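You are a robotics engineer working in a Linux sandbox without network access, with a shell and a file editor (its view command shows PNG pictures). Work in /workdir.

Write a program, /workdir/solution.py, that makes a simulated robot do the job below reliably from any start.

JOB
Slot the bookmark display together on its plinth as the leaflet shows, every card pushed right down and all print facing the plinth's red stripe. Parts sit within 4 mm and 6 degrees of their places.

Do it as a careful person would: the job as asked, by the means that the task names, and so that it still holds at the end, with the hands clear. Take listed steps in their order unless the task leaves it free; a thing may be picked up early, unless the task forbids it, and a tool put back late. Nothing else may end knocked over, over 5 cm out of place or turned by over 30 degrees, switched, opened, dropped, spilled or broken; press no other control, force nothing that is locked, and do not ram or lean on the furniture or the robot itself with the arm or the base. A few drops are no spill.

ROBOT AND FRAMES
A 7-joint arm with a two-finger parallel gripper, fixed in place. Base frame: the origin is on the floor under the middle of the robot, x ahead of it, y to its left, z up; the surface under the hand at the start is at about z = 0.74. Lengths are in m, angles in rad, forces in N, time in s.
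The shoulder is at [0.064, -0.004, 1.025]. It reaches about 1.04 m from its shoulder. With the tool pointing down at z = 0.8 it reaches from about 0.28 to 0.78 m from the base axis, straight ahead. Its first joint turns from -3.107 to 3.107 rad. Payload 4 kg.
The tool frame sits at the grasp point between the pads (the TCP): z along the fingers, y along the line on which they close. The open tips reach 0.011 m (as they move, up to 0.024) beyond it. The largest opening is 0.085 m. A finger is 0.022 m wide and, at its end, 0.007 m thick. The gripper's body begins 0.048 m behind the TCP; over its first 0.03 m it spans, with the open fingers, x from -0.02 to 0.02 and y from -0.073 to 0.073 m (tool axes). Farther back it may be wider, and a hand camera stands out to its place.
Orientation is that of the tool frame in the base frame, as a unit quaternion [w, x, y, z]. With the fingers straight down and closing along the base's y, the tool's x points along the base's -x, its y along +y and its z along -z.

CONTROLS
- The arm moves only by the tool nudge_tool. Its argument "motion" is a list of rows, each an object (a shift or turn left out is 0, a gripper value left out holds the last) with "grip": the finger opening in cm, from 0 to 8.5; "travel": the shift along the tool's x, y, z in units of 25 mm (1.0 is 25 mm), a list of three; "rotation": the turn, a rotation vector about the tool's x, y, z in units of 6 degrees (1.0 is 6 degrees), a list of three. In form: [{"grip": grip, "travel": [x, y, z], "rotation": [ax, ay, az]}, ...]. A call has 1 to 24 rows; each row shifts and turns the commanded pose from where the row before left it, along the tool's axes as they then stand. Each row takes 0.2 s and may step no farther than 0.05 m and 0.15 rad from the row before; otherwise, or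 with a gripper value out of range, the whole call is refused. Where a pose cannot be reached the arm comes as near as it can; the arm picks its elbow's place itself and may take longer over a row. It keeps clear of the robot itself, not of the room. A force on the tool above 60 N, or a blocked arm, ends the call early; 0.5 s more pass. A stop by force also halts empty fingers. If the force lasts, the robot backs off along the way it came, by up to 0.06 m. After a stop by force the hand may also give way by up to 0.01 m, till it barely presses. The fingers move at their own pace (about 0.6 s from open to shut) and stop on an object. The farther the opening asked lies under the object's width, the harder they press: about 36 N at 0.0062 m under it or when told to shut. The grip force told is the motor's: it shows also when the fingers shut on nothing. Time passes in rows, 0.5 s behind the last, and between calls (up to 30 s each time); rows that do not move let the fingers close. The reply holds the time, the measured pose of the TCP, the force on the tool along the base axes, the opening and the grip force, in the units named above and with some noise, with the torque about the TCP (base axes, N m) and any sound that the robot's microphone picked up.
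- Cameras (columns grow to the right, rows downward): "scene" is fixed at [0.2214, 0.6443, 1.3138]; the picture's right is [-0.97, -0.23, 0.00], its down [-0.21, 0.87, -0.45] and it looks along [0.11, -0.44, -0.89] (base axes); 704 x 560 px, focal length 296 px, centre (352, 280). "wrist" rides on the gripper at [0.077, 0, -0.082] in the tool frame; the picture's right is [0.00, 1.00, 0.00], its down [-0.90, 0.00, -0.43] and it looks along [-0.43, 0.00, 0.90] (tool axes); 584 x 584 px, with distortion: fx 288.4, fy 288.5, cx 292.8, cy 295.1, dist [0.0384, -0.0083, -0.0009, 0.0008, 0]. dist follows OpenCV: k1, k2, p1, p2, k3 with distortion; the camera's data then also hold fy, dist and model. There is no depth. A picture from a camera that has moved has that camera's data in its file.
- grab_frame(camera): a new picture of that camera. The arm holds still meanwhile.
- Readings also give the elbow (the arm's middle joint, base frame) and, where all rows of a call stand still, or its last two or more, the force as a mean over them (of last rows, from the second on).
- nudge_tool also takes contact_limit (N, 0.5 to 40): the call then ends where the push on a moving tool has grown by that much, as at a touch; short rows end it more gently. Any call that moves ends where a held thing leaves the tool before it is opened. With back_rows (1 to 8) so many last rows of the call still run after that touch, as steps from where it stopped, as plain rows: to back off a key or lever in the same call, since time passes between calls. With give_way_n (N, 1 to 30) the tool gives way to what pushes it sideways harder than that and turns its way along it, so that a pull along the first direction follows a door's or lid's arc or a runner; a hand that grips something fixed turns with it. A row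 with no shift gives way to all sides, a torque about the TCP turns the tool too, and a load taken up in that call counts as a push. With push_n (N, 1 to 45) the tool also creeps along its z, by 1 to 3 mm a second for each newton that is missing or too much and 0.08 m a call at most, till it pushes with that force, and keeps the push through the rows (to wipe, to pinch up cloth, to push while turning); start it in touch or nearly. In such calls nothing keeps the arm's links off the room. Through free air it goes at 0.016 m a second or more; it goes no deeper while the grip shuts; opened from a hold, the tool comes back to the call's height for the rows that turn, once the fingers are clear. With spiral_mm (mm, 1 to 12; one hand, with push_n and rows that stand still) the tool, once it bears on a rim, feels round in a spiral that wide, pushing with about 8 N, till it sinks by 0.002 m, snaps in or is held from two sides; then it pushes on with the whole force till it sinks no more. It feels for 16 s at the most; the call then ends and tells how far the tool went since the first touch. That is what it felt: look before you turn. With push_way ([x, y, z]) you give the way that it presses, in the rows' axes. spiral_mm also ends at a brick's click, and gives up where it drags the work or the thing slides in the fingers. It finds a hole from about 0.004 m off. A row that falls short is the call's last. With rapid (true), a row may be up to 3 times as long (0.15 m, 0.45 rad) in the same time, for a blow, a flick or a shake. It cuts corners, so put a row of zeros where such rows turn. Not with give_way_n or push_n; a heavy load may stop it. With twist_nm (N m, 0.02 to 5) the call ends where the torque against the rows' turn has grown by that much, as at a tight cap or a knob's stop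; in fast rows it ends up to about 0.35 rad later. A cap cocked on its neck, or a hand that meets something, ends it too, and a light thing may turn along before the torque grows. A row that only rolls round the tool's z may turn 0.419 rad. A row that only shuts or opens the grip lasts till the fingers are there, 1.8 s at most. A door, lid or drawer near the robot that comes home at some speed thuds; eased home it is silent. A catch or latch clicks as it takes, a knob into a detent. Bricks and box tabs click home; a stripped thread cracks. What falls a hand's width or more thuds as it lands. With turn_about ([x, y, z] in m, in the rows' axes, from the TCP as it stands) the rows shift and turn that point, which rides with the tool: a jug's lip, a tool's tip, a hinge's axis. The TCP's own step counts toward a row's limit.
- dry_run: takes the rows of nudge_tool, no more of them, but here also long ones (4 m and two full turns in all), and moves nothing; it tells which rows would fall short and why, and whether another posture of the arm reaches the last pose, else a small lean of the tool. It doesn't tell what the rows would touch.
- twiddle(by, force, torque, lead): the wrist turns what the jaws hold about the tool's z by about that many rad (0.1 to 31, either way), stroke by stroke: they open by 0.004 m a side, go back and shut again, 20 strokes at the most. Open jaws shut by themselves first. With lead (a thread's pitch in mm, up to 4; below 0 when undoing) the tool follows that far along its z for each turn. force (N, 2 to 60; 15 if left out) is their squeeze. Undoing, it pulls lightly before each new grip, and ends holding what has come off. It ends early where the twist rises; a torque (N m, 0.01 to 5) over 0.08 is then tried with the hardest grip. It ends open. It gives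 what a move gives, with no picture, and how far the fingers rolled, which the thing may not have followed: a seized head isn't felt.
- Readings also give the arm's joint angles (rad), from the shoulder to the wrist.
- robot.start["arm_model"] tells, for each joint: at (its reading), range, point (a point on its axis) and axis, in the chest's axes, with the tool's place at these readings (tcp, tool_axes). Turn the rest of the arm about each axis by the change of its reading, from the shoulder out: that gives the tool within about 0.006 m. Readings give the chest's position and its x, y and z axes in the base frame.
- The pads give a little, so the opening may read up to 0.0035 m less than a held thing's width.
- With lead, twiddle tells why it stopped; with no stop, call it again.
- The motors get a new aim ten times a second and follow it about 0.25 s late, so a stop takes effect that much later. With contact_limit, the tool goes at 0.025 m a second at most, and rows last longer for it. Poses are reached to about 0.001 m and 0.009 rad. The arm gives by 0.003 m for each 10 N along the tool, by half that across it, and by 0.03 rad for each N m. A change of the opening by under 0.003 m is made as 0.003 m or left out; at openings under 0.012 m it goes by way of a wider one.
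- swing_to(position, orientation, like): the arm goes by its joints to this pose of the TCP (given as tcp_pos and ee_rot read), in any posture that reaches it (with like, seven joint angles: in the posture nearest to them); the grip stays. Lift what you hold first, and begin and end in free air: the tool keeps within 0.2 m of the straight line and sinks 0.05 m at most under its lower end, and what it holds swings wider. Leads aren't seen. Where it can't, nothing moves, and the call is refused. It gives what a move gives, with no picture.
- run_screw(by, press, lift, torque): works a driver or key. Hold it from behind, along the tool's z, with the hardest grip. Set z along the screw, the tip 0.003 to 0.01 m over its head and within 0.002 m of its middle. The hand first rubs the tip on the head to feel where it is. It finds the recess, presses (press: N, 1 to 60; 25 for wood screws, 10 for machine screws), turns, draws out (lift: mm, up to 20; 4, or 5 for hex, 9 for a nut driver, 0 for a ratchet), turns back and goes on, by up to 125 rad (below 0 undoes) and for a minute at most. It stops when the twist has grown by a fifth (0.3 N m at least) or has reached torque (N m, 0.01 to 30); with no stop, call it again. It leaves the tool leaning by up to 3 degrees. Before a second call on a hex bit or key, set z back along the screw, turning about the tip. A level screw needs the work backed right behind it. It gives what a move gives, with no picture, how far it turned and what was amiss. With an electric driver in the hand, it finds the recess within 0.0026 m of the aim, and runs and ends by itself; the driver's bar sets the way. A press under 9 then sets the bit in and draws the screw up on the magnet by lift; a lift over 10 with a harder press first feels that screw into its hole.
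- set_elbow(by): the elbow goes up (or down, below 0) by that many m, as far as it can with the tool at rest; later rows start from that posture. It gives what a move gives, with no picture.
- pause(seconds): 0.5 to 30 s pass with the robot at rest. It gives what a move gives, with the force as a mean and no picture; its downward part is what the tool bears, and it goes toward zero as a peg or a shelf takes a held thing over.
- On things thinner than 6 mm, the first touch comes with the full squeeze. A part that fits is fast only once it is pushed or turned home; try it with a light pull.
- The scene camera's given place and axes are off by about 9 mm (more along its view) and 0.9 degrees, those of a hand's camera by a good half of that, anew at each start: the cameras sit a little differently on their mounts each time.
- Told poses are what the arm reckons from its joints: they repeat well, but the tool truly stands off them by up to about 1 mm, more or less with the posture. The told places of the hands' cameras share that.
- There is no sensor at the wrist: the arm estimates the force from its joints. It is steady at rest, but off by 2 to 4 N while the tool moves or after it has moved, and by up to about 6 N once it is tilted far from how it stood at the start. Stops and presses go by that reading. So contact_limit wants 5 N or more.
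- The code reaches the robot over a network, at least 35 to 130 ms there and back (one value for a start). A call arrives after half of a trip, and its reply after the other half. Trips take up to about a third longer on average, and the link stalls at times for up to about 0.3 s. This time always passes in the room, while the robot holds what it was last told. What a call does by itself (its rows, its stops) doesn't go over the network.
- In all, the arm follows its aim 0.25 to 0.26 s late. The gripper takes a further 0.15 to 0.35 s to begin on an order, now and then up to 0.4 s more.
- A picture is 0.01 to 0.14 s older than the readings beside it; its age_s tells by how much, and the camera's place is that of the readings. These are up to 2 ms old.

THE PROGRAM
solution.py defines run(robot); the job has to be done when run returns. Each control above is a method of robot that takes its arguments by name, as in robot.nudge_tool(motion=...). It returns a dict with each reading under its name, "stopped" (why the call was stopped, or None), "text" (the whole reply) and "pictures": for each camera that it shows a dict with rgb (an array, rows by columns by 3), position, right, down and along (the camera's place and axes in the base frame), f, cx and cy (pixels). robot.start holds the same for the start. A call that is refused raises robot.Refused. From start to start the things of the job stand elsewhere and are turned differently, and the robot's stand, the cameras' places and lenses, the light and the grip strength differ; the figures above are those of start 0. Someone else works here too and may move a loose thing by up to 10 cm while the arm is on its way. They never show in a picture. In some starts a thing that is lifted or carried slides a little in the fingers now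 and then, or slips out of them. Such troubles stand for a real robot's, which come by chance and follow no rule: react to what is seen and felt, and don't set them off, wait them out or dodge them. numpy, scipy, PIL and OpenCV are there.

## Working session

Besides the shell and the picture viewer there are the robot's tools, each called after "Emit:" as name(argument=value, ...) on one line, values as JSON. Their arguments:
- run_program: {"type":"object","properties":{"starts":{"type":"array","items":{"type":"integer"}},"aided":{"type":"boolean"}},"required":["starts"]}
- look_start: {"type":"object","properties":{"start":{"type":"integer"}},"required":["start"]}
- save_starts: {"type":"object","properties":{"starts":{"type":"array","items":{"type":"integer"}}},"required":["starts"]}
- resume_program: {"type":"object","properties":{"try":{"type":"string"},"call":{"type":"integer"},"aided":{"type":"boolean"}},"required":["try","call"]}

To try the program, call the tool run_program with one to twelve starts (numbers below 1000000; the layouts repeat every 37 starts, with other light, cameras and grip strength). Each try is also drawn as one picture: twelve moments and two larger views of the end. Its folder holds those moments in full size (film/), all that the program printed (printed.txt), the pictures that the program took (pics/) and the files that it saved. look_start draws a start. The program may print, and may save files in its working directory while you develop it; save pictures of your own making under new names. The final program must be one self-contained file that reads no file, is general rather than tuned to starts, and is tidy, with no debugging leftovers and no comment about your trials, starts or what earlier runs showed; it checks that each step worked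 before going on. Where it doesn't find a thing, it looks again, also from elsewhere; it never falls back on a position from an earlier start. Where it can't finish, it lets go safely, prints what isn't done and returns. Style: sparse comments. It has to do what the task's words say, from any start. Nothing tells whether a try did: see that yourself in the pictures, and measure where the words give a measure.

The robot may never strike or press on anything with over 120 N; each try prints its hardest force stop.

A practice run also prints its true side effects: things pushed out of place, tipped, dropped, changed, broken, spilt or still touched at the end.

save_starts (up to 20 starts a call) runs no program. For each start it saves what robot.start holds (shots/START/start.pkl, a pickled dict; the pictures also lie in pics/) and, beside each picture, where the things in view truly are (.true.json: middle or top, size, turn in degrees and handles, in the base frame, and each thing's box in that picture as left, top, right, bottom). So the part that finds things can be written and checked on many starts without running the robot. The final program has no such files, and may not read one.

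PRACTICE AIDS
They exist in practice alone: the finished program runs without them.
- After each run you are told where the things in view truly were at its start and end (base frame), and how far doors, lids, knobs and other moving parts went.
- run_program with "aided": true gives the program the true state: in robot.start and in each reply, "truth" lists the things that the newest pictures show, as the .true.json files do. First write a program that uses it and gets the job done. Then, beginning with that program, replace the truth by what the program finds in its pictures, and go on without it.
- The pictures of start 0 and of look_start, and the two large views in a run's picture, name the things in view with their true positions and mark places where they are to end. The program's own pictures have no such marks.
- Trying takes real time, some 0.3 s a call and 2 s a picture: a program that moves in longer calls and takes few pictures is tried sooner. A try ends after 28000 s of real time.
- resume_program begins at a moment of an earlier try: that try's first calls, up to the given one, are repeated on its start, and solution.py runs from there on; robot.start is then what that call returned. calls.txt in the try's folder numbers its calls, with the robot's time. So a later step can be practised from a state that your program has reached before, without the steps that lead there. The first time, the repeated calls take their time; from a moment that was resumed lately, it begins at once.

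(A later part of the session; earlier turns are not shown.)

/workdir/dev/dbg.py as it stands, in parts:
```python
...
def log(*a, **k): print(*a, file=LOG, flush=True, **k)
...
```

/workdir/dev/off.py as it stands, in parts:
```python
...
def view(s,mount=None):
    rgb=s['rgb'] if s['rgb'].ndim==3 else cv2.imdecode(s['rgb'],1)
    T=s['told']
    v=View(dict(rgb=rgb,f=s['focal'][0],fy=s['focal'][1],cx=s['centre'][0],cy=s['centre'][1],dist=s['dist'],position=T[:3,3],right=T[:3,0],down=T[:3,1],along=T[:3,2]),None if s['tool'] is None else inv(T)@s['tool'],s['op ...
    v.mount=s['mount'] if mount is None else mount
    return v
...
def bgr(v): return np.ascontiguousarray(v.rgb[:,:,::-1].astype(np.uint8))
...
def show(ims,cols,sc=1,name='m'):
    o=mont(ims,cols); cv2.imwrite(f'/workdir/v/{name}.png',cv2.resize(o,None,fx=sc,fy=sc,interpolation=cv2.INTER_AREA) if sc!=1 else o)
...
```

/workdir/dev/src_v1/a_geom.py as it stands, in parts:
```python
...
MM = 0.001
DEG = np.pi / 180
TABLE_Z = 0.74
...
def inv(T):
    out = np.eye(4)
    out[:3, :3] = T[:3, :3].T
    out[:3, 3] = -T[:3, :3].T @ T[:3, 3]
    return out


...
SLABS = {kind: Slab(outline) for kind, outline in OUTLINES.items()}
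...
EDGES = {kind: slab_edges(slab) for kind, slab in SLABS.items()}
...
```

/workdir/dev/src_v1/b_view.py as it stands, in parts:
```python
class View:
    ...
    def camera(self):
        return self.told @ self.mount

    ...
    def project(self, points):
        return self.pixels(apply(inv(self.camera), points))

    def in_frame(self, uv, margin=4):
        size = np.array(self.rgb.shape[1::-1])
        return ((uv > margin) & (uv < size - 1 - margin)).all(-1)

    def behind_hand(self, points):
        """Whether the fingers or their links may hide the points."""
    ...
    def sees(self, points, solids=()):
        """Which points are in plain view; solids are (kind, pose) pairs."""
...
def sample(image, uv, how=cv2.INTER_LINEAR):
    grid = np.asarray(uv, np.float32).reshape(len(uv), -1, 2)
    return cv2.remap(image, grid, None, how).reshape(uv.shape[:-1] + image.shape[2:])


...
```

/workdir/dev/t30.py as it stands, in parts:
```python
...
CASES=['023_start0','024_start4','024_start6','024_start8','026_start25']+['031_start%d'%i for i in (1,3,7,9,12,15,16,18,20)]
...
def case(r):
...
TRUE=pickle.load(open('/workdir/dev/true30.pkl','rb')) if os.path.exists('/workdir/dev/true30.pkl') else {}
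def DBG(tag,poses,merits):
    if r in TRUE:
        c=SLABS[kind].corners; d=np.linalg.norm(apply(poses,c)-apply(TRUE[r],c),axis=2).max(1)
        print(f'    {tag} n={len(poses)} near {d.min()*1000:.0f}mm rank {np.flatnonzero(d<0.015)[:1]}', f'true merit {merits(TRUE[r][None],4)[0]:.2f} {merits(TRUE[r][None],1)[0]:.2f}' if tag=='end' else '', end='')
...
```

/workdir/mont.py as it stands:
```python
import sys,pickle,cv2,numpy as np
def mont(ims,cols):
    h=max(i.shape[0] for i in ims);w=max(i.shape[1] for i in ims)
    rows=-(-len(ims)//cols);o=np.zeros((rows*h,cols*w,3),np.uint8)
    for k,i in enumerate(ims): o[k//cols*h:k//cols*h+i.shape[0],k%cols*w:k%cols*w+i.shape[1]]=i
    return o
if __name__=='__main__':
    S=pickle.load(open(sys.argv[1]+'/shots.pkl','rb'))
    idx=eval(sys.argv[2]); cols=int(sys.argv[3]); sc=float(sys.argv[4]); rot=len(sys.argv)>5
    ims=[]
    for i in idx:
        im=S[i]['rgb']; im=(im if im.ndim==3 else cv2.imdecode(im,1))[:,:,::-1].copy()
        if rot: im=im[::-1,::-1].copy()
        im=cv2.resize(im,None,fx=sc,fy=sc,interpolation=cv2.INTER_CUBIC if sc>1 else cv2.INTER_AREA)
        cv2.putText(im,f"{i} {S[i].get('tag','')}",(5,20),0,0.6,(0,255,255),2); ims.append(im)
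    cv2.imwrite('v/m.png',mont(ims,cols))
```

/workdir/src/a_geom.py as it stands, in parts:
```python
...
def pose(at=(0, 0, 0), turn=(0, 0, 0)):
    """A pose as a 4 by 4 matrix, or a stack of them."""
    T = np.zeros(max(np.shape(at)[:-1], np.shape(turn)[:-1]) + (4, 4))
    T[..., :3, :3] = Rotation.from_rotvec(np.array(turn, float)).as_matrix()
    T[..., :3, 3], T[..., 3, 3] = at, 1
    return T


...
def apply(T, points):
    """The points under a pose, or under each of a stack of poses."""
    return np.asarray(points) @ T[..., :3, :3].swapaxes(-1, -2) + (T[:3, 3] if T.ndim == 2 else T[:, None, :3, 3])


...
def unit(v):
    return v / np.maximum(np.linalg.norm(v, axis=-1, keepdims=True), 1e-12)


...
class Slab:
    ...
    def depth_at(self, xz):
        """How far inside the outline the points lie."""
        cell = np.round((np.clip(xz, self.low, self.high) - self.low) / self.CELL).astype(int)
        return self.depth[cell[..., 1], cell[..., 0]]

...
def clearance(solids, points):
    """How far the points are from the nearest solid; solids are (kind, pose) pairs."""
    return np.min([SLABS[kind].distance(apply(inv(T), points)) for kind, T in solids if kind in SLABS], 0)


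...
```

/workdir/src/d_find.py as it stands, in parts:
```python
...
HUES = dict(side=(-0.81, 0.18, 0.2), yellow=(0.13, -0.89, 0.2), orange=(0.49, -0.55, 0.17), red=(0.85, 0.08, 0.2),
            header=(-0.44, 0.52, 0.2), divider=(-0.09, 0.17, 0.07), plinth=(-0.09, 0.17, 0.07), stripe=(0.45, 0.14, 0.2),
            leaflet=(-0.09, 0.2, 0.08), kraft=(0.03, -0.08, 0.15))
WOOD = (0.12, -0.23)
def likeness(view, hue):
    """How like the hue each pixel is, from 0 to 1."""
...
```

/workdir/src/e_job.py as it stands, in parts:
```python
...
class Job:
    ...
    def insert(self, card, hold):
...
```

View /workdir/v/m.png

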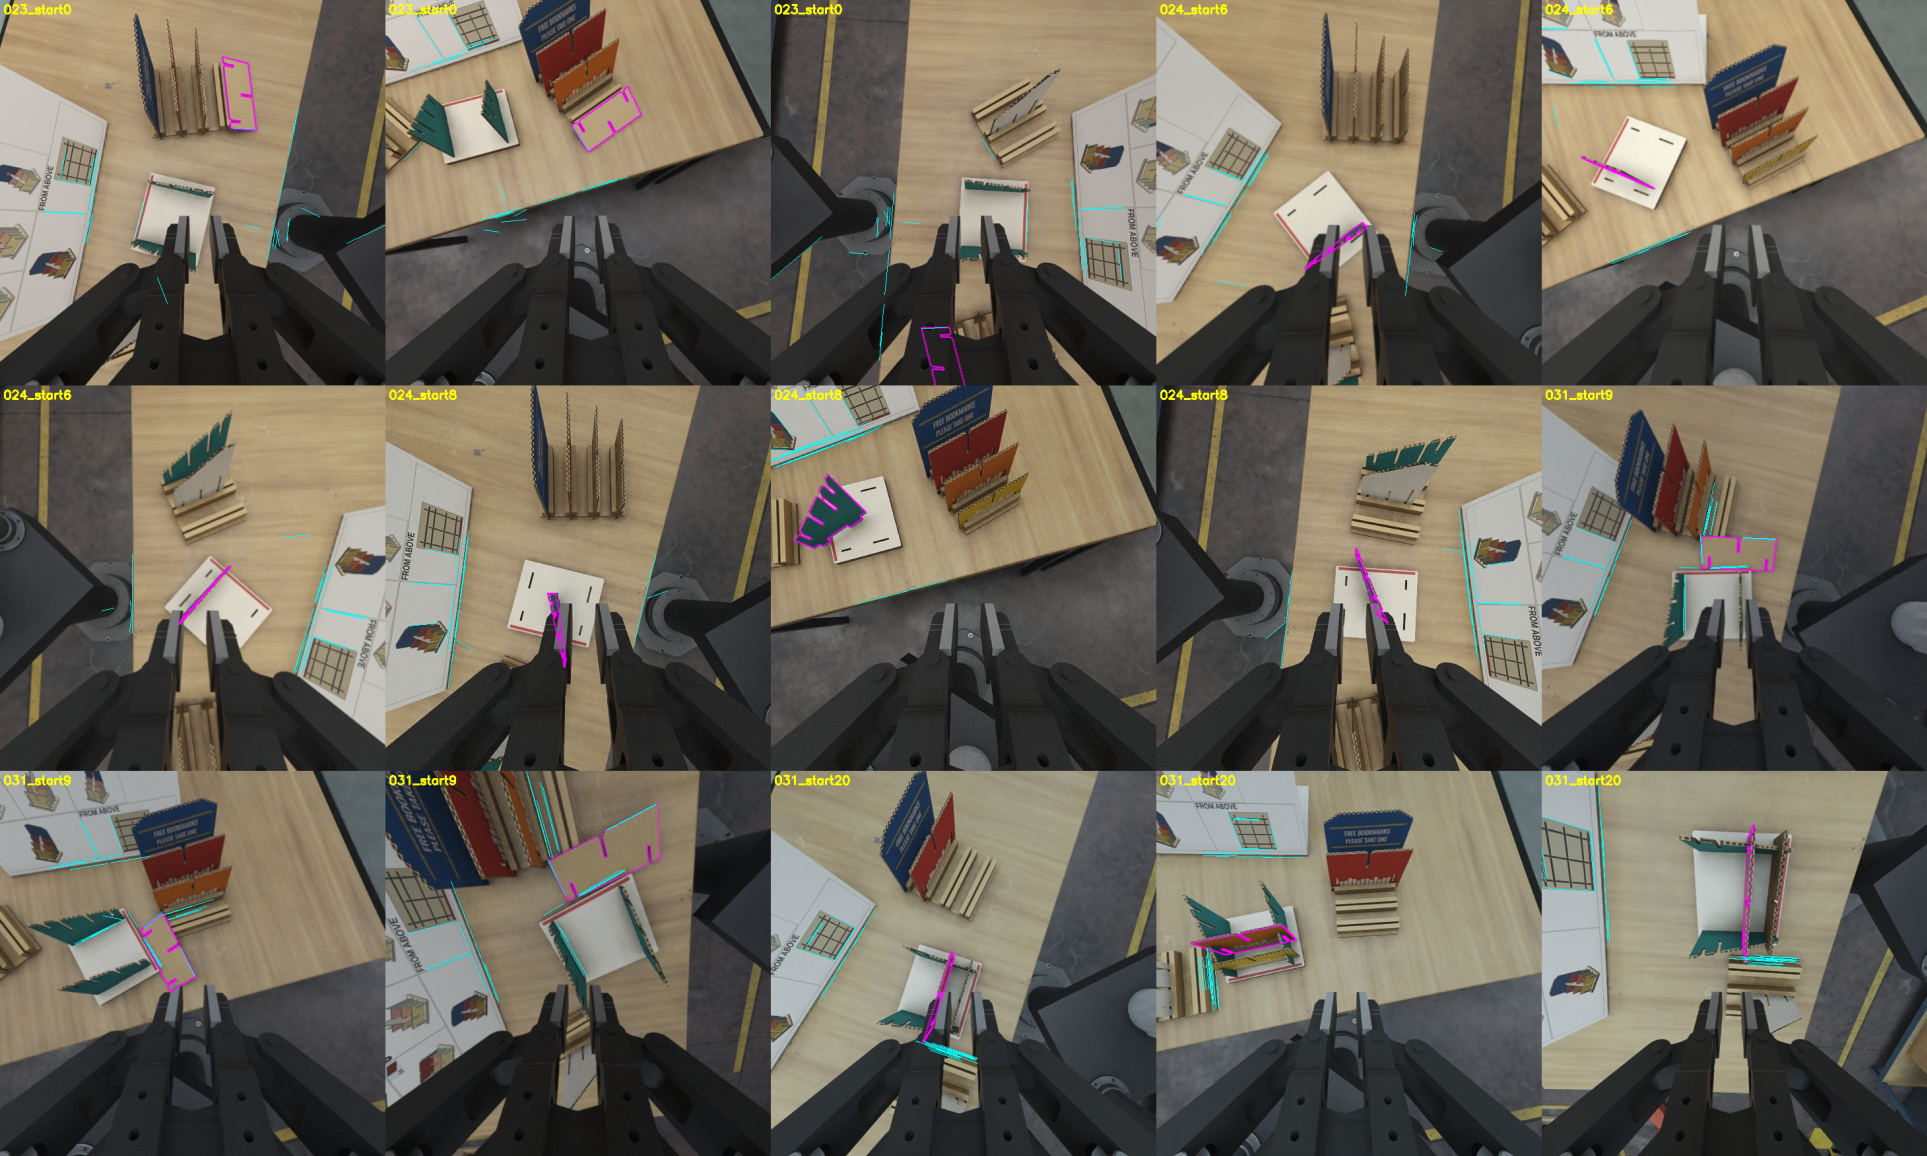

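```bash
cd /workdir && cp src/d_hunt.py dev/hunt_lines.py && cat > src/d_hunt.py <<'E'


class Clues:
    """What one view shows of a card that may lie anyhow: edges and colours that the known solids don't explain."""

    def __init__(self, view, kind, solids):
        lens = np.array([(view.focal[0], 0, view.centre[0]), (0, view.focal[1], view.centre[1]), (0, 0, 1)])
        self.eye, self.lens = view.camera[:3, 3], lens @ inv(view.camera)[:3]
        self.size = np.array(view.rgb.shape[1::-1])

        def straightened(image):
            return cv2.undistort(image, lens, np.array(view.dist, float))

        def colour(hue):
            return straightened(cv2.morphologyEx(likeness(view, hue), cv2.MORPH_CLOSE, np.ones((9, 9))))

        rays = np.stack(np.meshgrid(*map(np.arange, self.size), 1), -1)[:, :, 0] @ inv(self.lens[:, :3]).T
        self.depth = np.where(view.behind_hand(self.eye + rays), 0, 2.0)
        self.depth[[0, -1]] = self.depth[:, [0, -1]] = 0
        alike, white = np.zeros((2, *self.depth.shape), bool)
        for other, T in solids:
            if other in SLABS and other != "groove":
                eye, ways = apply(inv(T), self.eye), rays @ T[:3, :3]
                far = -eye[1] / (ways[..., 1] + 1e-9)
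                inside = SLABS[other].depth_at(eye[::2] + far[..., None] * ways[..., ::2]) > 0
                hit = inside & (far > 0) & (far < self.depth)
                self.depth[hit], alike[hit], white[hit] = far[hit], other == kind, other in ("block", "leaflet")

        kraft = colour("kraft")
        front = np.minimum(2 * colour(kind) - 1, np.where(alike | (white & (kind == "divider")), 0, 0.6))
        logs = np.log(cv2.GaussianBlur(straightened(view.rgb), (0, 0), 0.8) + 15)
        doubled = ((cv2.Sobel(logs, cv2.CV_32F, 1, 0) + 1j * cv2.Sobel(logs, cv2.CV_32F, 0, 1)) ** 2).mean(2)
        doubled /= np.abs(doubled) + 0.1 ** 2
        back = np.minimum(2 * kraft - 1, 0.6 * white) - BUSY * gaussian_filter(np.abs(doubled), 3)
        self.faces = np.stack([front, front if kind in ("side", "divider") else back])

        fresh = np.float32(cv2.dilate(np.uint8((front > 0.3) | ((kraft > 0.6) & (self.depth > 1))), np.ones((7, 7))))
        fresh = np.maximum(fresh, 0.15)
        known = np.concatenate([apply(T, EDGES[other].points) for other, T in solids if other in EDGES])
        for at in known[view.sees(known, solids)] @ self.lens[:, :3].T + self.lens[:, 3]:
            cv2.circle(fresh, np.round(at[:2] / at[2]).astype(int).tolist(), 3, 0.15, -1)
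        self.edges = {blur: gaussian_filter(doubled * fresh, blur) * np.hypot(1, blur / 1.5) for blur in (1, 2, 4, 8)}

    def pixels(self, at):
        """Rows, columns and whether in view, for points in the picture's homogeneous coordinates."""
        column, row = (np.clip(at[..., i] / np.maximum(at[..., 2], 0.01) + 0.5, 0, self.size[i] - 1).astype(int) for i in (0, 1))
        return row, column, at[..., 2] < self.depth[row, column] + 4 * MM

    def merits(self, poses, rim, ways, face, blur):
        seen_as = np.float32(self.lens @ poses)
        row, column, seen = self.pixels(apply(seen_as, face))
        facing = (unit(self.eye - poses[:, :3, 3]) * poses[:, :3, 1]).sum(1)
        colour = seen * self.faces[(facing > 0).astype(int)[:, None], row, column]
        at, ways = apply(seen_as, rim), ways @ seen_as[:, :, :3].swapaxes(1, 2)
        row, column, seen = self.pixels(at)
        du, dv = (ways[..., i] * at[..., 2] - at[..., i] * ways[..., 2] for i in (0, 1))
        edge = self.edges[blur][row, column]
        along = seen * np.minimum((edge.real * (dv * dv - du * du) - edge.imag * 2 * du * dv) / (du * du + dv * dv + 1e-12), 0.8)
        return np.minimum(0.15 + 1.5 * np.abs(facing), 1) * (along.mean(1) + 0.6 * colour.mean(1))

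BUSY = 1.0
def hunt(views, kind, solids, centre, guesses=(), count=6):
    """The likeliest poses of a card near the centre, each with its merit."""
    clues, slab = [Clues(view, kind, solids) for view in views], SLABS[kind]
    rim, ways = map(np.float32, slab.rim(7 * MM))
    face = np.float32([(x, 0, z) for x in np.arange(-68, 70, 19.5) * MM for z in np.arange(9, 140, 21) * MM])
    face = face[slab.depth_at(face[:, ::2]) > 3 * MM]
    hull = np.insert(cv2.convexHull(np.float32(slab.outline))[:, 0], 1, 0, axis=1)
    middle = face.mean(0)
    random = np.random.default_rng(0)

    def merits(poses, blur, every=1):
        total = np.concatenate([sum(clue.merits(part, rim[::every], ways[::every], face[::every], blur) for clue in clues)
                                for part in np.array_split(poses, len(poses) // 500 + 1)]) / len(clues)
        return total - 30 * np.maximum(TABLE_Z - apply(poses, hull)[..., 2].min(1), 0)

    def sunk(poses):
        return 0.2 * np.clip(-clearance(solids, apply(poses, face)) / MM, 0, 3).mean(1)

    many = 400000
    lying = pose(turn=np.outer(random.choice((-1, 1), many), (np.pi / 2, 0, 0)))
    tilts = random.normal(0, 1, (many, 3)) * (1, 1, 0) * random.choice((0.15, 0.9), (many, 1))
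    poses = pose(turn=tilts) @ pose(turn=np.outer(random.uniform(0, 2 * np.pi, many), (0, 0, 1))) @ lying @ pose(-middle)
    poses[:, :2, 3] += centre[:2] + random.normal(0, 0.1, (many, 2))
    poses[:, 2, 3] += TABLE_Z + random.exponential(0.02, many) - apply(poses, hull)[..., 2].min(1)
    DBG('seeds', poses, merits)
    poses = poses[np.argsort(-merits(poses, 8, 3))[:3000]]
    poses = np.concatenate([np.array(guesses).reshape(-1, 4, 4), poses])
    DBG('top', poses, merits)
    for keep, blur, size in ((1000, 8, 6), (500, 4, 4), (300, 4, 3), (150, 2, 2), (80, 2, 1.5), (60, 2, 1), (40, 1, 1), (40, 1, 0.6), (count, 1, 0.4)):
        poses = poses[np.argsort(sunk(poses) - merits(poses, blur))]
        corners, kept = apply(poses, hull), []
        free = np.ones(len(poses), bool)
        while free.any() and len(kept) < keep:
            kept.append(free.argmax())
            free &= np.abs(corners - corners[kept[-1]]).max((1, 2)) > 10 * MM
        steps = random.normal(0, size, (40, 6)) * np.repeat((MM, DEG), 3) * (np.arange(40) > 0)[:, None]
        trials = poses[kept, None] @ pose(middle + steps[:, :3], steps[:, 3:]) @ pose(-middle)
        poses = trials[np.arange(len(trials)), merits(trials.reshape(-1, 4, 4), blur, 2 if blur > 2 else 1).reshape(len(trials), -1).argmax(1)]
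    total = merits(poses, 1) - sunk(poses)
    DBG('end', poses, merits)
    return [(total[i], poses[i]) for i in np.argsort(-total)[:count]]
E
python3 dev/t30.py
```

```text
    seeds n=400000 near 16mm rank []     top n=3000 near 33mm rank []     end n=6 near 5mm rank [0] true merit 0.18 0.19
023_start0 yellow 4 ['0.19 0.79/762 d1.9', '0.13 0.23/1183 d183.1', '0.12 0.21/1186 d183.3', '0.10 0.17/1088 d378.0'] 7.5
    seeds n=400000 near 20mm rank []     top n=3000 near 20mm rank []     end n=6 near 6mm rank [0] true merit 0.75 0.81
024_start4 side 4 ['0.82 0.85/1287 d1.4', '0.78 0.81/1357 d0.7', '0.74 0.86/1281 d1.7', '0.73 0.79/1371 d0.8'] 8.4
    seeds n=400000 near 26mm rank []     top n=3000 near 26mm rank []     end n=6 near 5mm rank [0] true merit 0.15 0.15
024_start6 side 4 ['0.16 0.73/948 d2.6', '0.09 0.19/420 d327.9', '0.09 0.47/817 d17.1', '0.08 0.37/900 d16.8'] 8.5
    seeds n=400000 near 28mm rank []     top n=3000 near 28mm rank []     end n=6 near 4mm rank [0] true merit 0.45 0.45
024_start8 side 4 ['0.47 0.87/1291 d1.6', '0.34 0.67/1356 d2.1', '0.34 0.60/1262 d4.9', '0.33 0.83/1294 d1.7'] 8.3
    seeds n=400000 near 15mm rank [141469]     top n=3000 near 15mm rank [6]     end n=6 near 4mm rank [0] true merit 0.34 0.30
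026_start25 red 7 ['0.31 0.86/2542 d0.6', '0.27 0.86/2536 d0.6', '0.23 0.86/2559 d0.6', '0.22 0.86/2556 d0.6'] 14.9
    seeds n=400000 near 22mm rank []     top n=3000 near 22mm rank []     end n=6 near 3mm rank [0] true merit 0.82 0.89
031_start1 side 7 ['0.89 0.91/2543 d1.4', '0.82 0.90/2541 d1.5', '0.80 0.90/2542 d1.5', '0.78 0.89/2575 d1.2'] 14.1
    seeds n=400000 near 33mm rank []     top n=3000 near 33mm rank []     end n=6 near 5mm rank [3] true merit 0.30 0.21
031_start3 orange 7 ['0.32 0.49/1653 d2.6', '0.31 0.49/1665 d2.6', '0.30 0.21/1391 d15.1', '0.29 0.40/1582 d8.5'] 13.8
    seeds n=400000 near 21mm rank []     top n=3000 near 45mm rank []     end n=6 near 185mm rank [] true merit 0.18 0.13
031_start7 orange 7 ['0.14 0.63/2230 d1.2', '0.14 0.67/938 d190.9', '0.13 0.19/2372 d188.7', '0.13 0.78/565 d186.8'] 13.8
    seeds n=400000 near 19mm rank []     top n=3000 near 35mm rank []     end n=6 near 17mm rank [] true merit 0.29 0.33
031_start9 yellow 7 ['0.19 0.64/1678 d2.4', '0.13 0.72/340 d319.2', '0.13 0.46/956 d304.9', '0.12 0.00/0 d329.2'] 12.3
    seeds n=400000 near 24mm rank []     top n=3000 near 24mm rank []     end n=6 near 2mm rank [0] true merit 0.71 0.68
031_start12 divider 7 ['0.70 0.88/2267 d0.5', '0.65 0.88/2267 d0.5', '0.59 0.88/2267 d0.5', '0.56 0.88/2267 d0.4'] 12.9
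    seeds n=400000 near 13mm rank [10297]     top n=3000 near 13mm rank [5]     end n=6 near 7mm rank [0] true merit 0.31 0.32
031_start15 red 7 ['0.31 0.88/2541 d1.0', '0.22 0.88/2541 d1.0', '0.21 0.88/2541 d1.0', '0.20 0.89/2560 d0.9'] 14.7
    seeds n=400000 near 27mm rank []     top n=3000 near 27mm rank []     end n=6 near 5mm rank [0] true merit 0.52 0.51
031_start16 header 7 ['0.51 0.89/1448 d0.7', '0.48 0.89/1448 d0.7', '0.44 0.89/1413 d0.3', '0.40 0.89/1441 d0.3'] 14.0
    seeds n=400000 near 15mm rank []     top n=3000 near 15mm rank []     end n=6 near 4mm rank [0] true merit 0.82 0.90
031_start18 side 7 ['0.87 0.93/2065 d0.9', '0.87 0.93/2061 d1.1', '0.85 0.93/2064 d1.0', '0.84 0.93/2104 d1.1'] 13.5
    seeds n=400000 near 28mm rank []     top n=3000 near 147mm rank []     end n=6 near 201mm rank [] true merit 0.07 0.04
031_start20 orange 7 ['0.11 0.72/925 d280.1', '0.11 0.17/2123 d148.6', '0.10 0.13/2186 d143.8', '0.09 0.60/492 d276.8'] 13.9
```

```bash
cd /workdir && cat > /tmp/a.py <<'E'
__name__='x'
exec(open('/workdir/dev/t30.py').read())
ims=[]
for r in CASES:
    vs,kind,solids,centre,ts=case(r)
    T=TRUE[r]; slab=SLABS[kind]
    face = np.float32([(x, 0, z) for x in np.arange(-68, 70, 5) * MM for z in np.arange(9, 140, 5) * MM]); face=face[slab.depth_at(face[:, ::2]) > 4 * MM]
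    out=[]
    for v in vs:
        P=apply(T,face); seen=v.sees(P,solids); facing=unit(v.camera[:3,3]-P.mean(0))@T[:3,1]
        if seen.sum()<30 or abs(facing)<0.3: continue
        logs = np.log(cv2.GaussianBlur(v.rgb, (0, 0), 0.8) + 8); ch = logs[..., ::2] - logs[..., 1:2]
        wood = (np.abs(ch - WOOD) < (0.12, 0.1)).all(2) & (logs[..., 1] > np.log(70))
        c=np.median(sample(np.ascontiguousarray(ch),v.project(P[seen])),0)-np.median(ch[wood],0)
        out.append(('F' if facing<0 else 'B')+str(c.round(2)))
    print(r,kind,HUES[kind],*out)
    if r in ('031_start7','031_start9','031_start3'):
        c=Clues(vs[-2],kind,solids)
        ims+=[bgr(vs[-2])]+[cv2.applyColorMap(np.uint8(np.clip(m*128+128,0,255)),cv2.COLORMAP_JET) for m in (c.faces[0],c.faces[1],np.abs(c.edges[1]))]
show(ims,4,0.7)
E
python3 /tmp/a.py
```

```text
023_start0 yellow (0.13, -0.89, 0.2) B[-0.01 -0.02] B[-0.01 -0.02]
024_start4 side (-0.81, 0.18, 0.2) F[-0.81  0.22] F[-0.81  0.23] F[-0.81  0.21] F[-0.8  0.2]
024_start6 side (-0.81, 0.18, 0.2) F[-0.83  0.22]
024_start8 side (-0.81, 0.18, 0.2) F[-0.85  0.19] F[-0.84  0.2 ]
026_start25 red (0.85, 0.08, 0.2) B[-0.02 -0.01] B[-0.02 -0.01] B[-0.02 -0.01] B[-0.01 -0.02] B[-0.01 -0.03] B[-0.01 -0.02]
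031_start1 side (-0.81, 0.18, 0.2) B[-0.92  0.25] B[-0.91  0.25] B[-0.9   0.24] B[-0.93  0.24] B[-0.92  0.23] B[-0.92  0.24]
031_start3 orange (0.49, -0.55, 0.17) F[ 0.37 -0.56] F[ 0.36 -0.57] F[ 0.39 -0.56] F[ 0.38 -0.56] F[ 0.39 -0.56]
031_start7 orange (0.49, -0.55, 0.17) F[ 0.28 -0.53] F[ 0.25 -0.56] F[ 0.27 -0.61] F[ 0.3  -0.57] F[ 0.29 -0.58] F[ 0.3  -0.57]
031_start9 yellow (0.13, -0.89, 0.2) B[-0.   -0.04] B[-0.01 -0.03] B[-0.   -0.03] B[ 0.   -0.04] B[-0.   -0.04] B[-0.   -0.04]
031_start12 divider (-0.09, 0.17, 0.07) F[-0.1   0.21] F[-0.1   0.21] F[-0.1   0.19] F[-0.1  0.2] F[-0.1  0.2]
031_start15 red (0.85, 0.08, 0.2) B[-0.01 -0.02] B[-0.03 -0.01] B[-0.02 -0.01] B[-0.01 -0.02] B[-0.01 -0.03] B[-0.01 -0.02]
031_start16 header (-0.44, 0.52, 0.2) F[-0.62  0.64] F[-0.63  0.64] F[-0.64  0.64] F[-0.63  0.66] F[-0.64  0.66] F[-0.63  0.66]
031_start18 side (-0.81, 0.18, 0.2) B[-0.93  0.24] B[-0.93  0.25] B[-0.93  0.25] B[-0.94  0.24] B[-0.94  0.24] B[-0.94  0.24] B[-0.94  0.24]
031_start20 orange (0.49, -0.55, 0.17) F[ 0.41 -0.4 ] F[ 0.45 -0.46]
```

View /workdir/v/m.png

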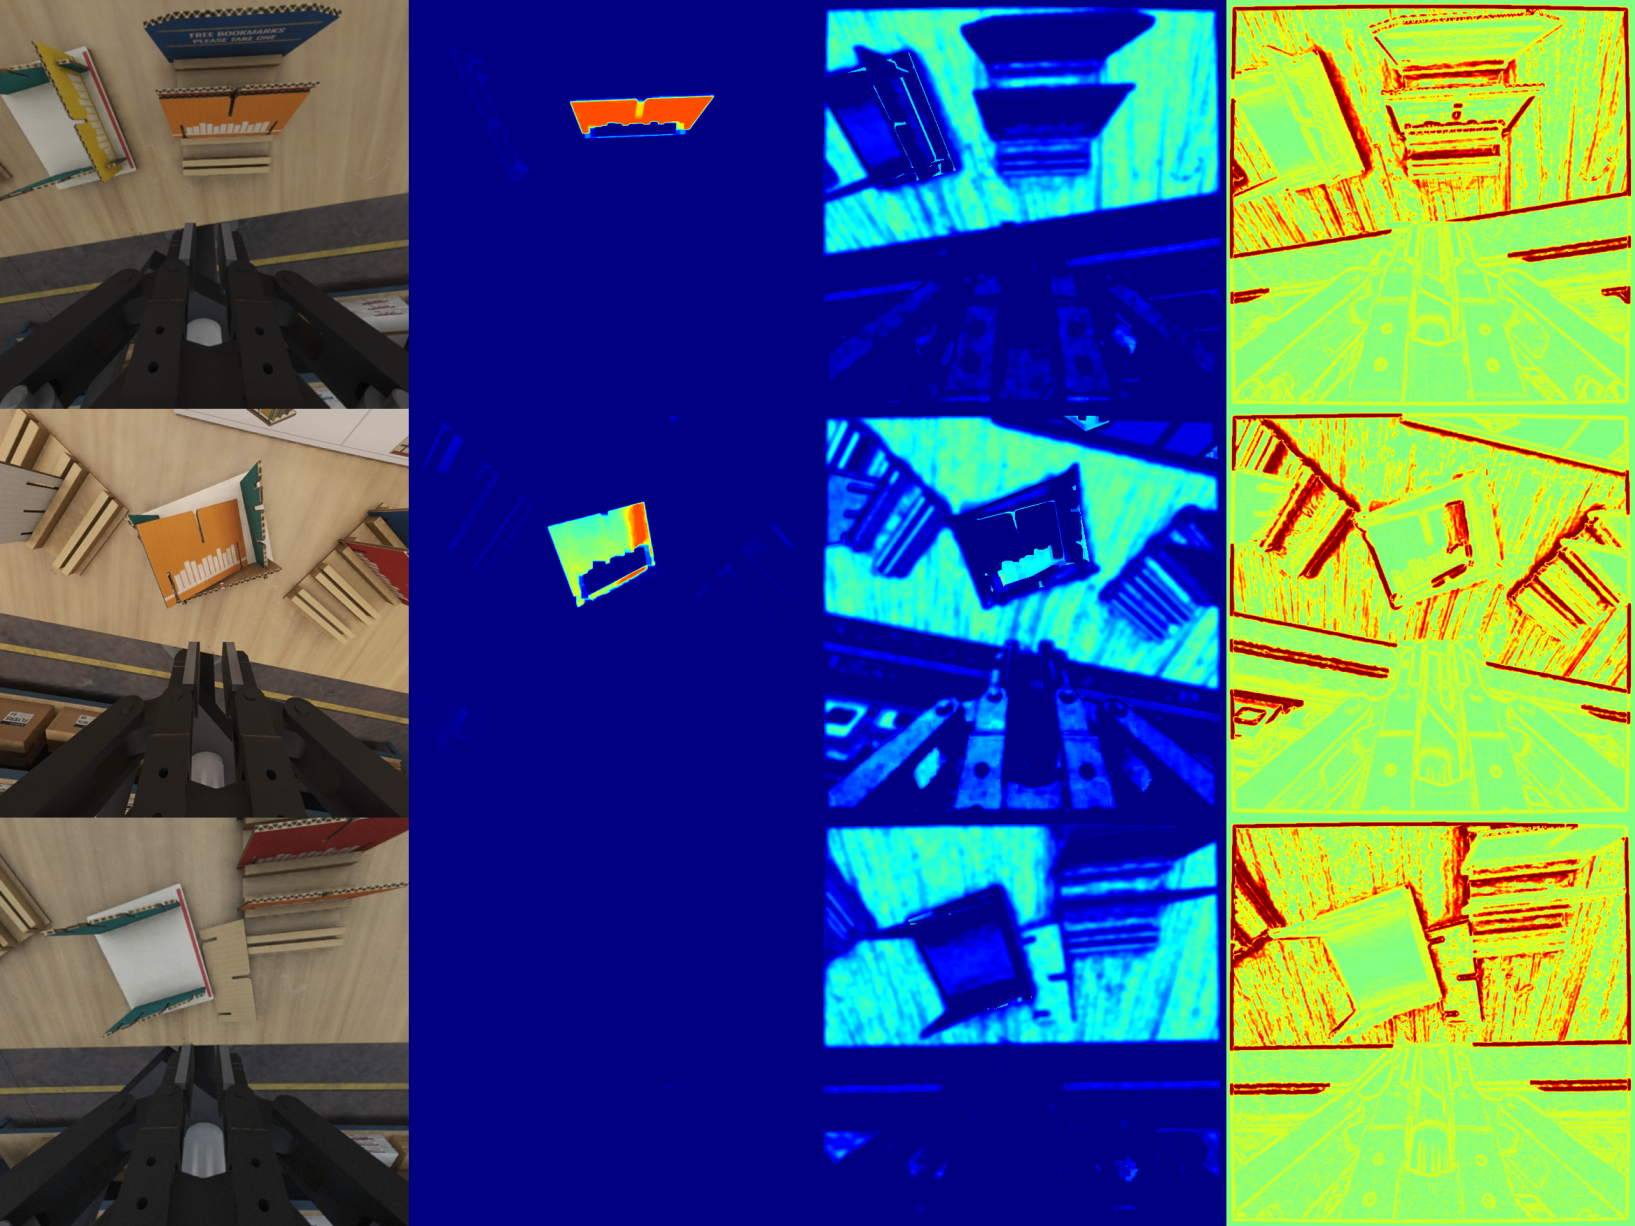

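```bash
cd /workdir && python3 - <<'E'
p='/workdir/src/d_hunt.py'; s=open(p).read()
s=s.replace('''        def colour(hue):
            return straightened(cv2.morphologyEx(likeness(view, hue), cv2.MORPH_CLOSE, np.ones((9, 9))))
''','''        def colour(hue, gaps):
            like = cv2.morphologyEx(straightened(likeness(view, hue)), cv2.MORPH_CLOSE, np.ones((gaps, gaps)))
            return np.minimum(4 * like - 1, 0.6)
''')
s=s.replace('''        self.depth = np.where(view.behind_hand(self.eye + rays), 0, 2.0)
        self.depth[[0, -1]] = self.depth[:, [0, -1]] = 0
''','''        self.depth = np.where(view.behind_hand(self.eye + rays) | ~view.in_frame(view.project(self.eye + rays)), 0, 2.0)
        self.depth[[0, -1]] = self.depth[:, [0, -1]] = 0
''')
s=s.replace('''        kraft = colour("kraft")
        front = np.minimum(2 * colour(kind) - 1, np.where(alike | (white & (kind == "divider")), 0, 0.6))
''','''        kraft, front = colour("kraft", 5), colour(kind, 5 if kind in ("side", "divider") else 25)
        front = np.minimum(front, ~(alike | (white & (kind == "divider"))))
''')
s=s.replace('''        logs = np.log(cv2.GaussianBlur(straightened(view.rgb), (0, 0), 0.8) + 15)
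''','''        logs = np.log(straightened(view.rgb) + 15)
        logs = cv2.GaussianBlur(logs, (0, 0), 0.9) - SOFT * cv2.GaussianBlur(logs, (0, 0), 2.5)
''')
s=s.replace("+ 0.1 ** 2","+ FAINT ** 2")
s=s.replace("np.minimum(2 * kraft - 1, 0.6 * white)","np.minimum(kraft, white)")
s=s.replace("((kraft > 0.6) & (self.depth > 1))","((kraft > 0.3) & ((self.depth > 1) | white))")
s=s.replace("fresh = np.maximum(fresh, 0.15)","fresh = np.maximum(fresh, 0.15) * (self.depth > 0)")
s=s.replace("BUSY = 1.0","BUSY = 1.0\nSOFT = 0.7\nFAINT = 0.09")
s=s.replace('''        steps = random.normal(0, size, (40, 6)) * np.repeat((MM, DEG), 3) * (np.arange(40) > 0)[:, None]
''','''        steps = random.normal(0, size, (40, 6)) * np.repeat((MM, DEG), 3)
        steps[:4] = np.pi * np.eye(6)[2:] * (0, 0, 0, 1, 1, 1)
''')
s=s.replace("    middle = face.mean(0)\n","    middle = (hull.min(0) + hull.max(0)) / 2\n")
s=s.replace("(40, 1, 1), (40, 1, 0.6), (count, 1, 0.4))","(40, 1, 1), (20, 1, 0.6), (count, 1, 0.4))").replace("> 10 * MM","> 15 * MM")
open(p,'w').write(s)
E
python3 dev/t30.py
```

```text
    seeds n=400000 near 17mm rank []     top n=3000 near 19mm rank []     end n=6 near 4mm rank [0] true merit 0.17 0.16
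023_start0 yellow 4 ['0.17 0.79/762 d1.9', '0.13 0.23/1183 d183.0', '0.11 0.57/260 d424.7', '0.10 0.17/1220 d338.1'] 7.1
    seeds n=400000 near 23mm rank []     top n=3000 near 23mm rank []     end n=6 near 6mm rank [0] true merit 0.73 0.80
024_start4 side 4 ['0.80 0.85/1287 d1.4', '0.75 0.80/1387 d1.0', '0.66 0.69/1460 d3.1', '0.61 0.68/1299 d2.0'] 8.4
    seeds n=400000 near 21mm rank []     top n=3000 near 21mm rank []     end n=6 near 7mm rank [0] true merit 0.18 0.17
024_start6 side 4 ['0.19 0.70/1029 d3.9', '0.13 0.41/826 d13.5', '0.09 1.00/9 d306.7', '0.09 0.38/280 d314.9'] 8.6
    seeds n=400000 near 30mm rank []     top n=3000 near 30mm rank []     end n=6 near 3mm rank [0] true merit 0.45 0.43
024_start8 side 4 ['0.47 0.88/1293 d1.7', '0.35 0.62/1310 d5.9', '0.34 0.67/1309 d3.2', '0.32 0.58/1233 d1.9'] 8.6
    seeds n=400000 near 14mm rank [76507]     top n=3000 near 14mm rank [0]     end n=6 near 3mm rank [0] true merit 0.36 0.28
026_start25 red 7 ['0.29 0.86/2542 d0.6', '0.25 0.86/2548 d0.6', '0.22 0.86/2555 d0.6', '0.20 0.62/2618 d2.8'] 14.7
    seeds n=400000 near 14mm rank [291398]     top n=3000 near 14mm rank [0]     end n=6 near 2mm rank [0] true merit 0.81 0.89
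031_start1 side 7 ['0.89 0.91/2550 d1.4', '0.73 0.85/2606 d1.1', '0.71 0.88/2582 d1.2', '0.64 0.65/2432 d3.7'] 14.1
    seeds n=400000 near 33mm rank []     top n=3000 near 33mm rank []     end n=6 near 3mm rank [0] true merit 0.52 0.43
031_start3 orange 7 ['0.47 0.86/1670 d1.1', '0.46 0.52/1569 d0.9', '0.44 0.71/2034 d9.9', '0.40 0.52/1547 d0.9'] 13.9
    seeds n=400000 near 26mm rank []     top n=3000 near 26mm rank []     end n=6 near 6mm rank [0] true merit 0.65 0.61
031_start7 orange 7 ['0.63 0.89/2248 d1.3', '0.50 0.45/2092 d9.5', '0.49 0.59/2085 d6.5', '0.47 0.40/2189 d4.1'] 13.8
    seeds n=400000 near 20mm rank []     top n=3000 near 25mm rank []     end n=6 near 13mm rank [0] true merit 0.30 0.33
031_start9 yellow 7 ['0.24 0.66/1798 d2.2', '0.21 0.54/1653 d6.0', '0.11 0.41/1777 d61.1', '0.10 0.52/798 d304.6'] 12.9
    seeds n=400000 near 24mm rank []     top n=3000 near 24mm rank []     end n=6 near 3mm rank [0] true merit 0.72 0.67
031_start12 divider 7 ['0.69 0.88/2267 d0.5', '0.59 0.88/2267 d0.4', '0.55 0.74/2244 d1.9', '0.55 0.88/2258 d0.6'] 13.1
    seeds n=400000 near 16mm rank []     top n=3000 near 16mm rank []     end n=6 near 6mm rank [0] true merit 0.32 0.29
031_start15 red 7 ['0.28 0.88/2541 d1.0', '0.25 0.88/2541 d1.0', '0.17 0.71/2692 d2.9', '0.17 0.88/2541 d1.0'] 15.2
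    seeds n=400000 near 28mm rank []     top n=3000 near 28mm rank []     end n=6 near 3mm rank [0] true merit 0.67 0.66
031_start16 header 7 ['0.67 0.89/1448 d0.7', '0.57 0.89/1457 d0.7', '0.52 0.89/1452 d0.6', '0.51 0.60/1537 d8.0'] 14.8
    seeds n=400000 near 15mm rank [54030]     top n=3000 near 15mm rank [8]     end n=6 near 4mm rank [0] true merit 0.80 0.90
031_start18 side 7 ['0.90 0.93/2064 d1.0', '0.82 0.93/2081 d1.1', '0.78 0.93/2192 d1.0', '0.77 0.93/2361 d0.8'] 14.8
    seeds n=400000 near 27mm rank []     top n=3000 near 35mm rank []     end n=6 near 200mm rank [] true merit 0.15 0.12
031_start20 orange 7 ['0.12 0.50/1212 d269.9', '0.11 0.55/2124 d18.5', '0.11 0.39/563 d288.2', '0.11 0.51/775 d274.0'] 14.9
```

```bash
cd /workdir && ls runs/032_start16/film | head -20; python3 - <<'E'
import cv2,glob,sys
sys.path.insert(0,'/workdir')
from mont import mont
fs=sorted(glob.glob('runs/032_start16/film/*'))
ims=[cv2.imread(f) for f in fs[1:5]]
print(ims[0].shape)
cv2.imwrite('v/m.png',mont(ims,2))
E
```

```text
00_0s.png
01_8s.png
02_20s.png
03_28s.png
04_42s.png
05_49s.png
06_66s.png
07_71s.png
08_86s.png
09_93s.png
10_105s.png
11_107s.png
(400, 640, 3)
```

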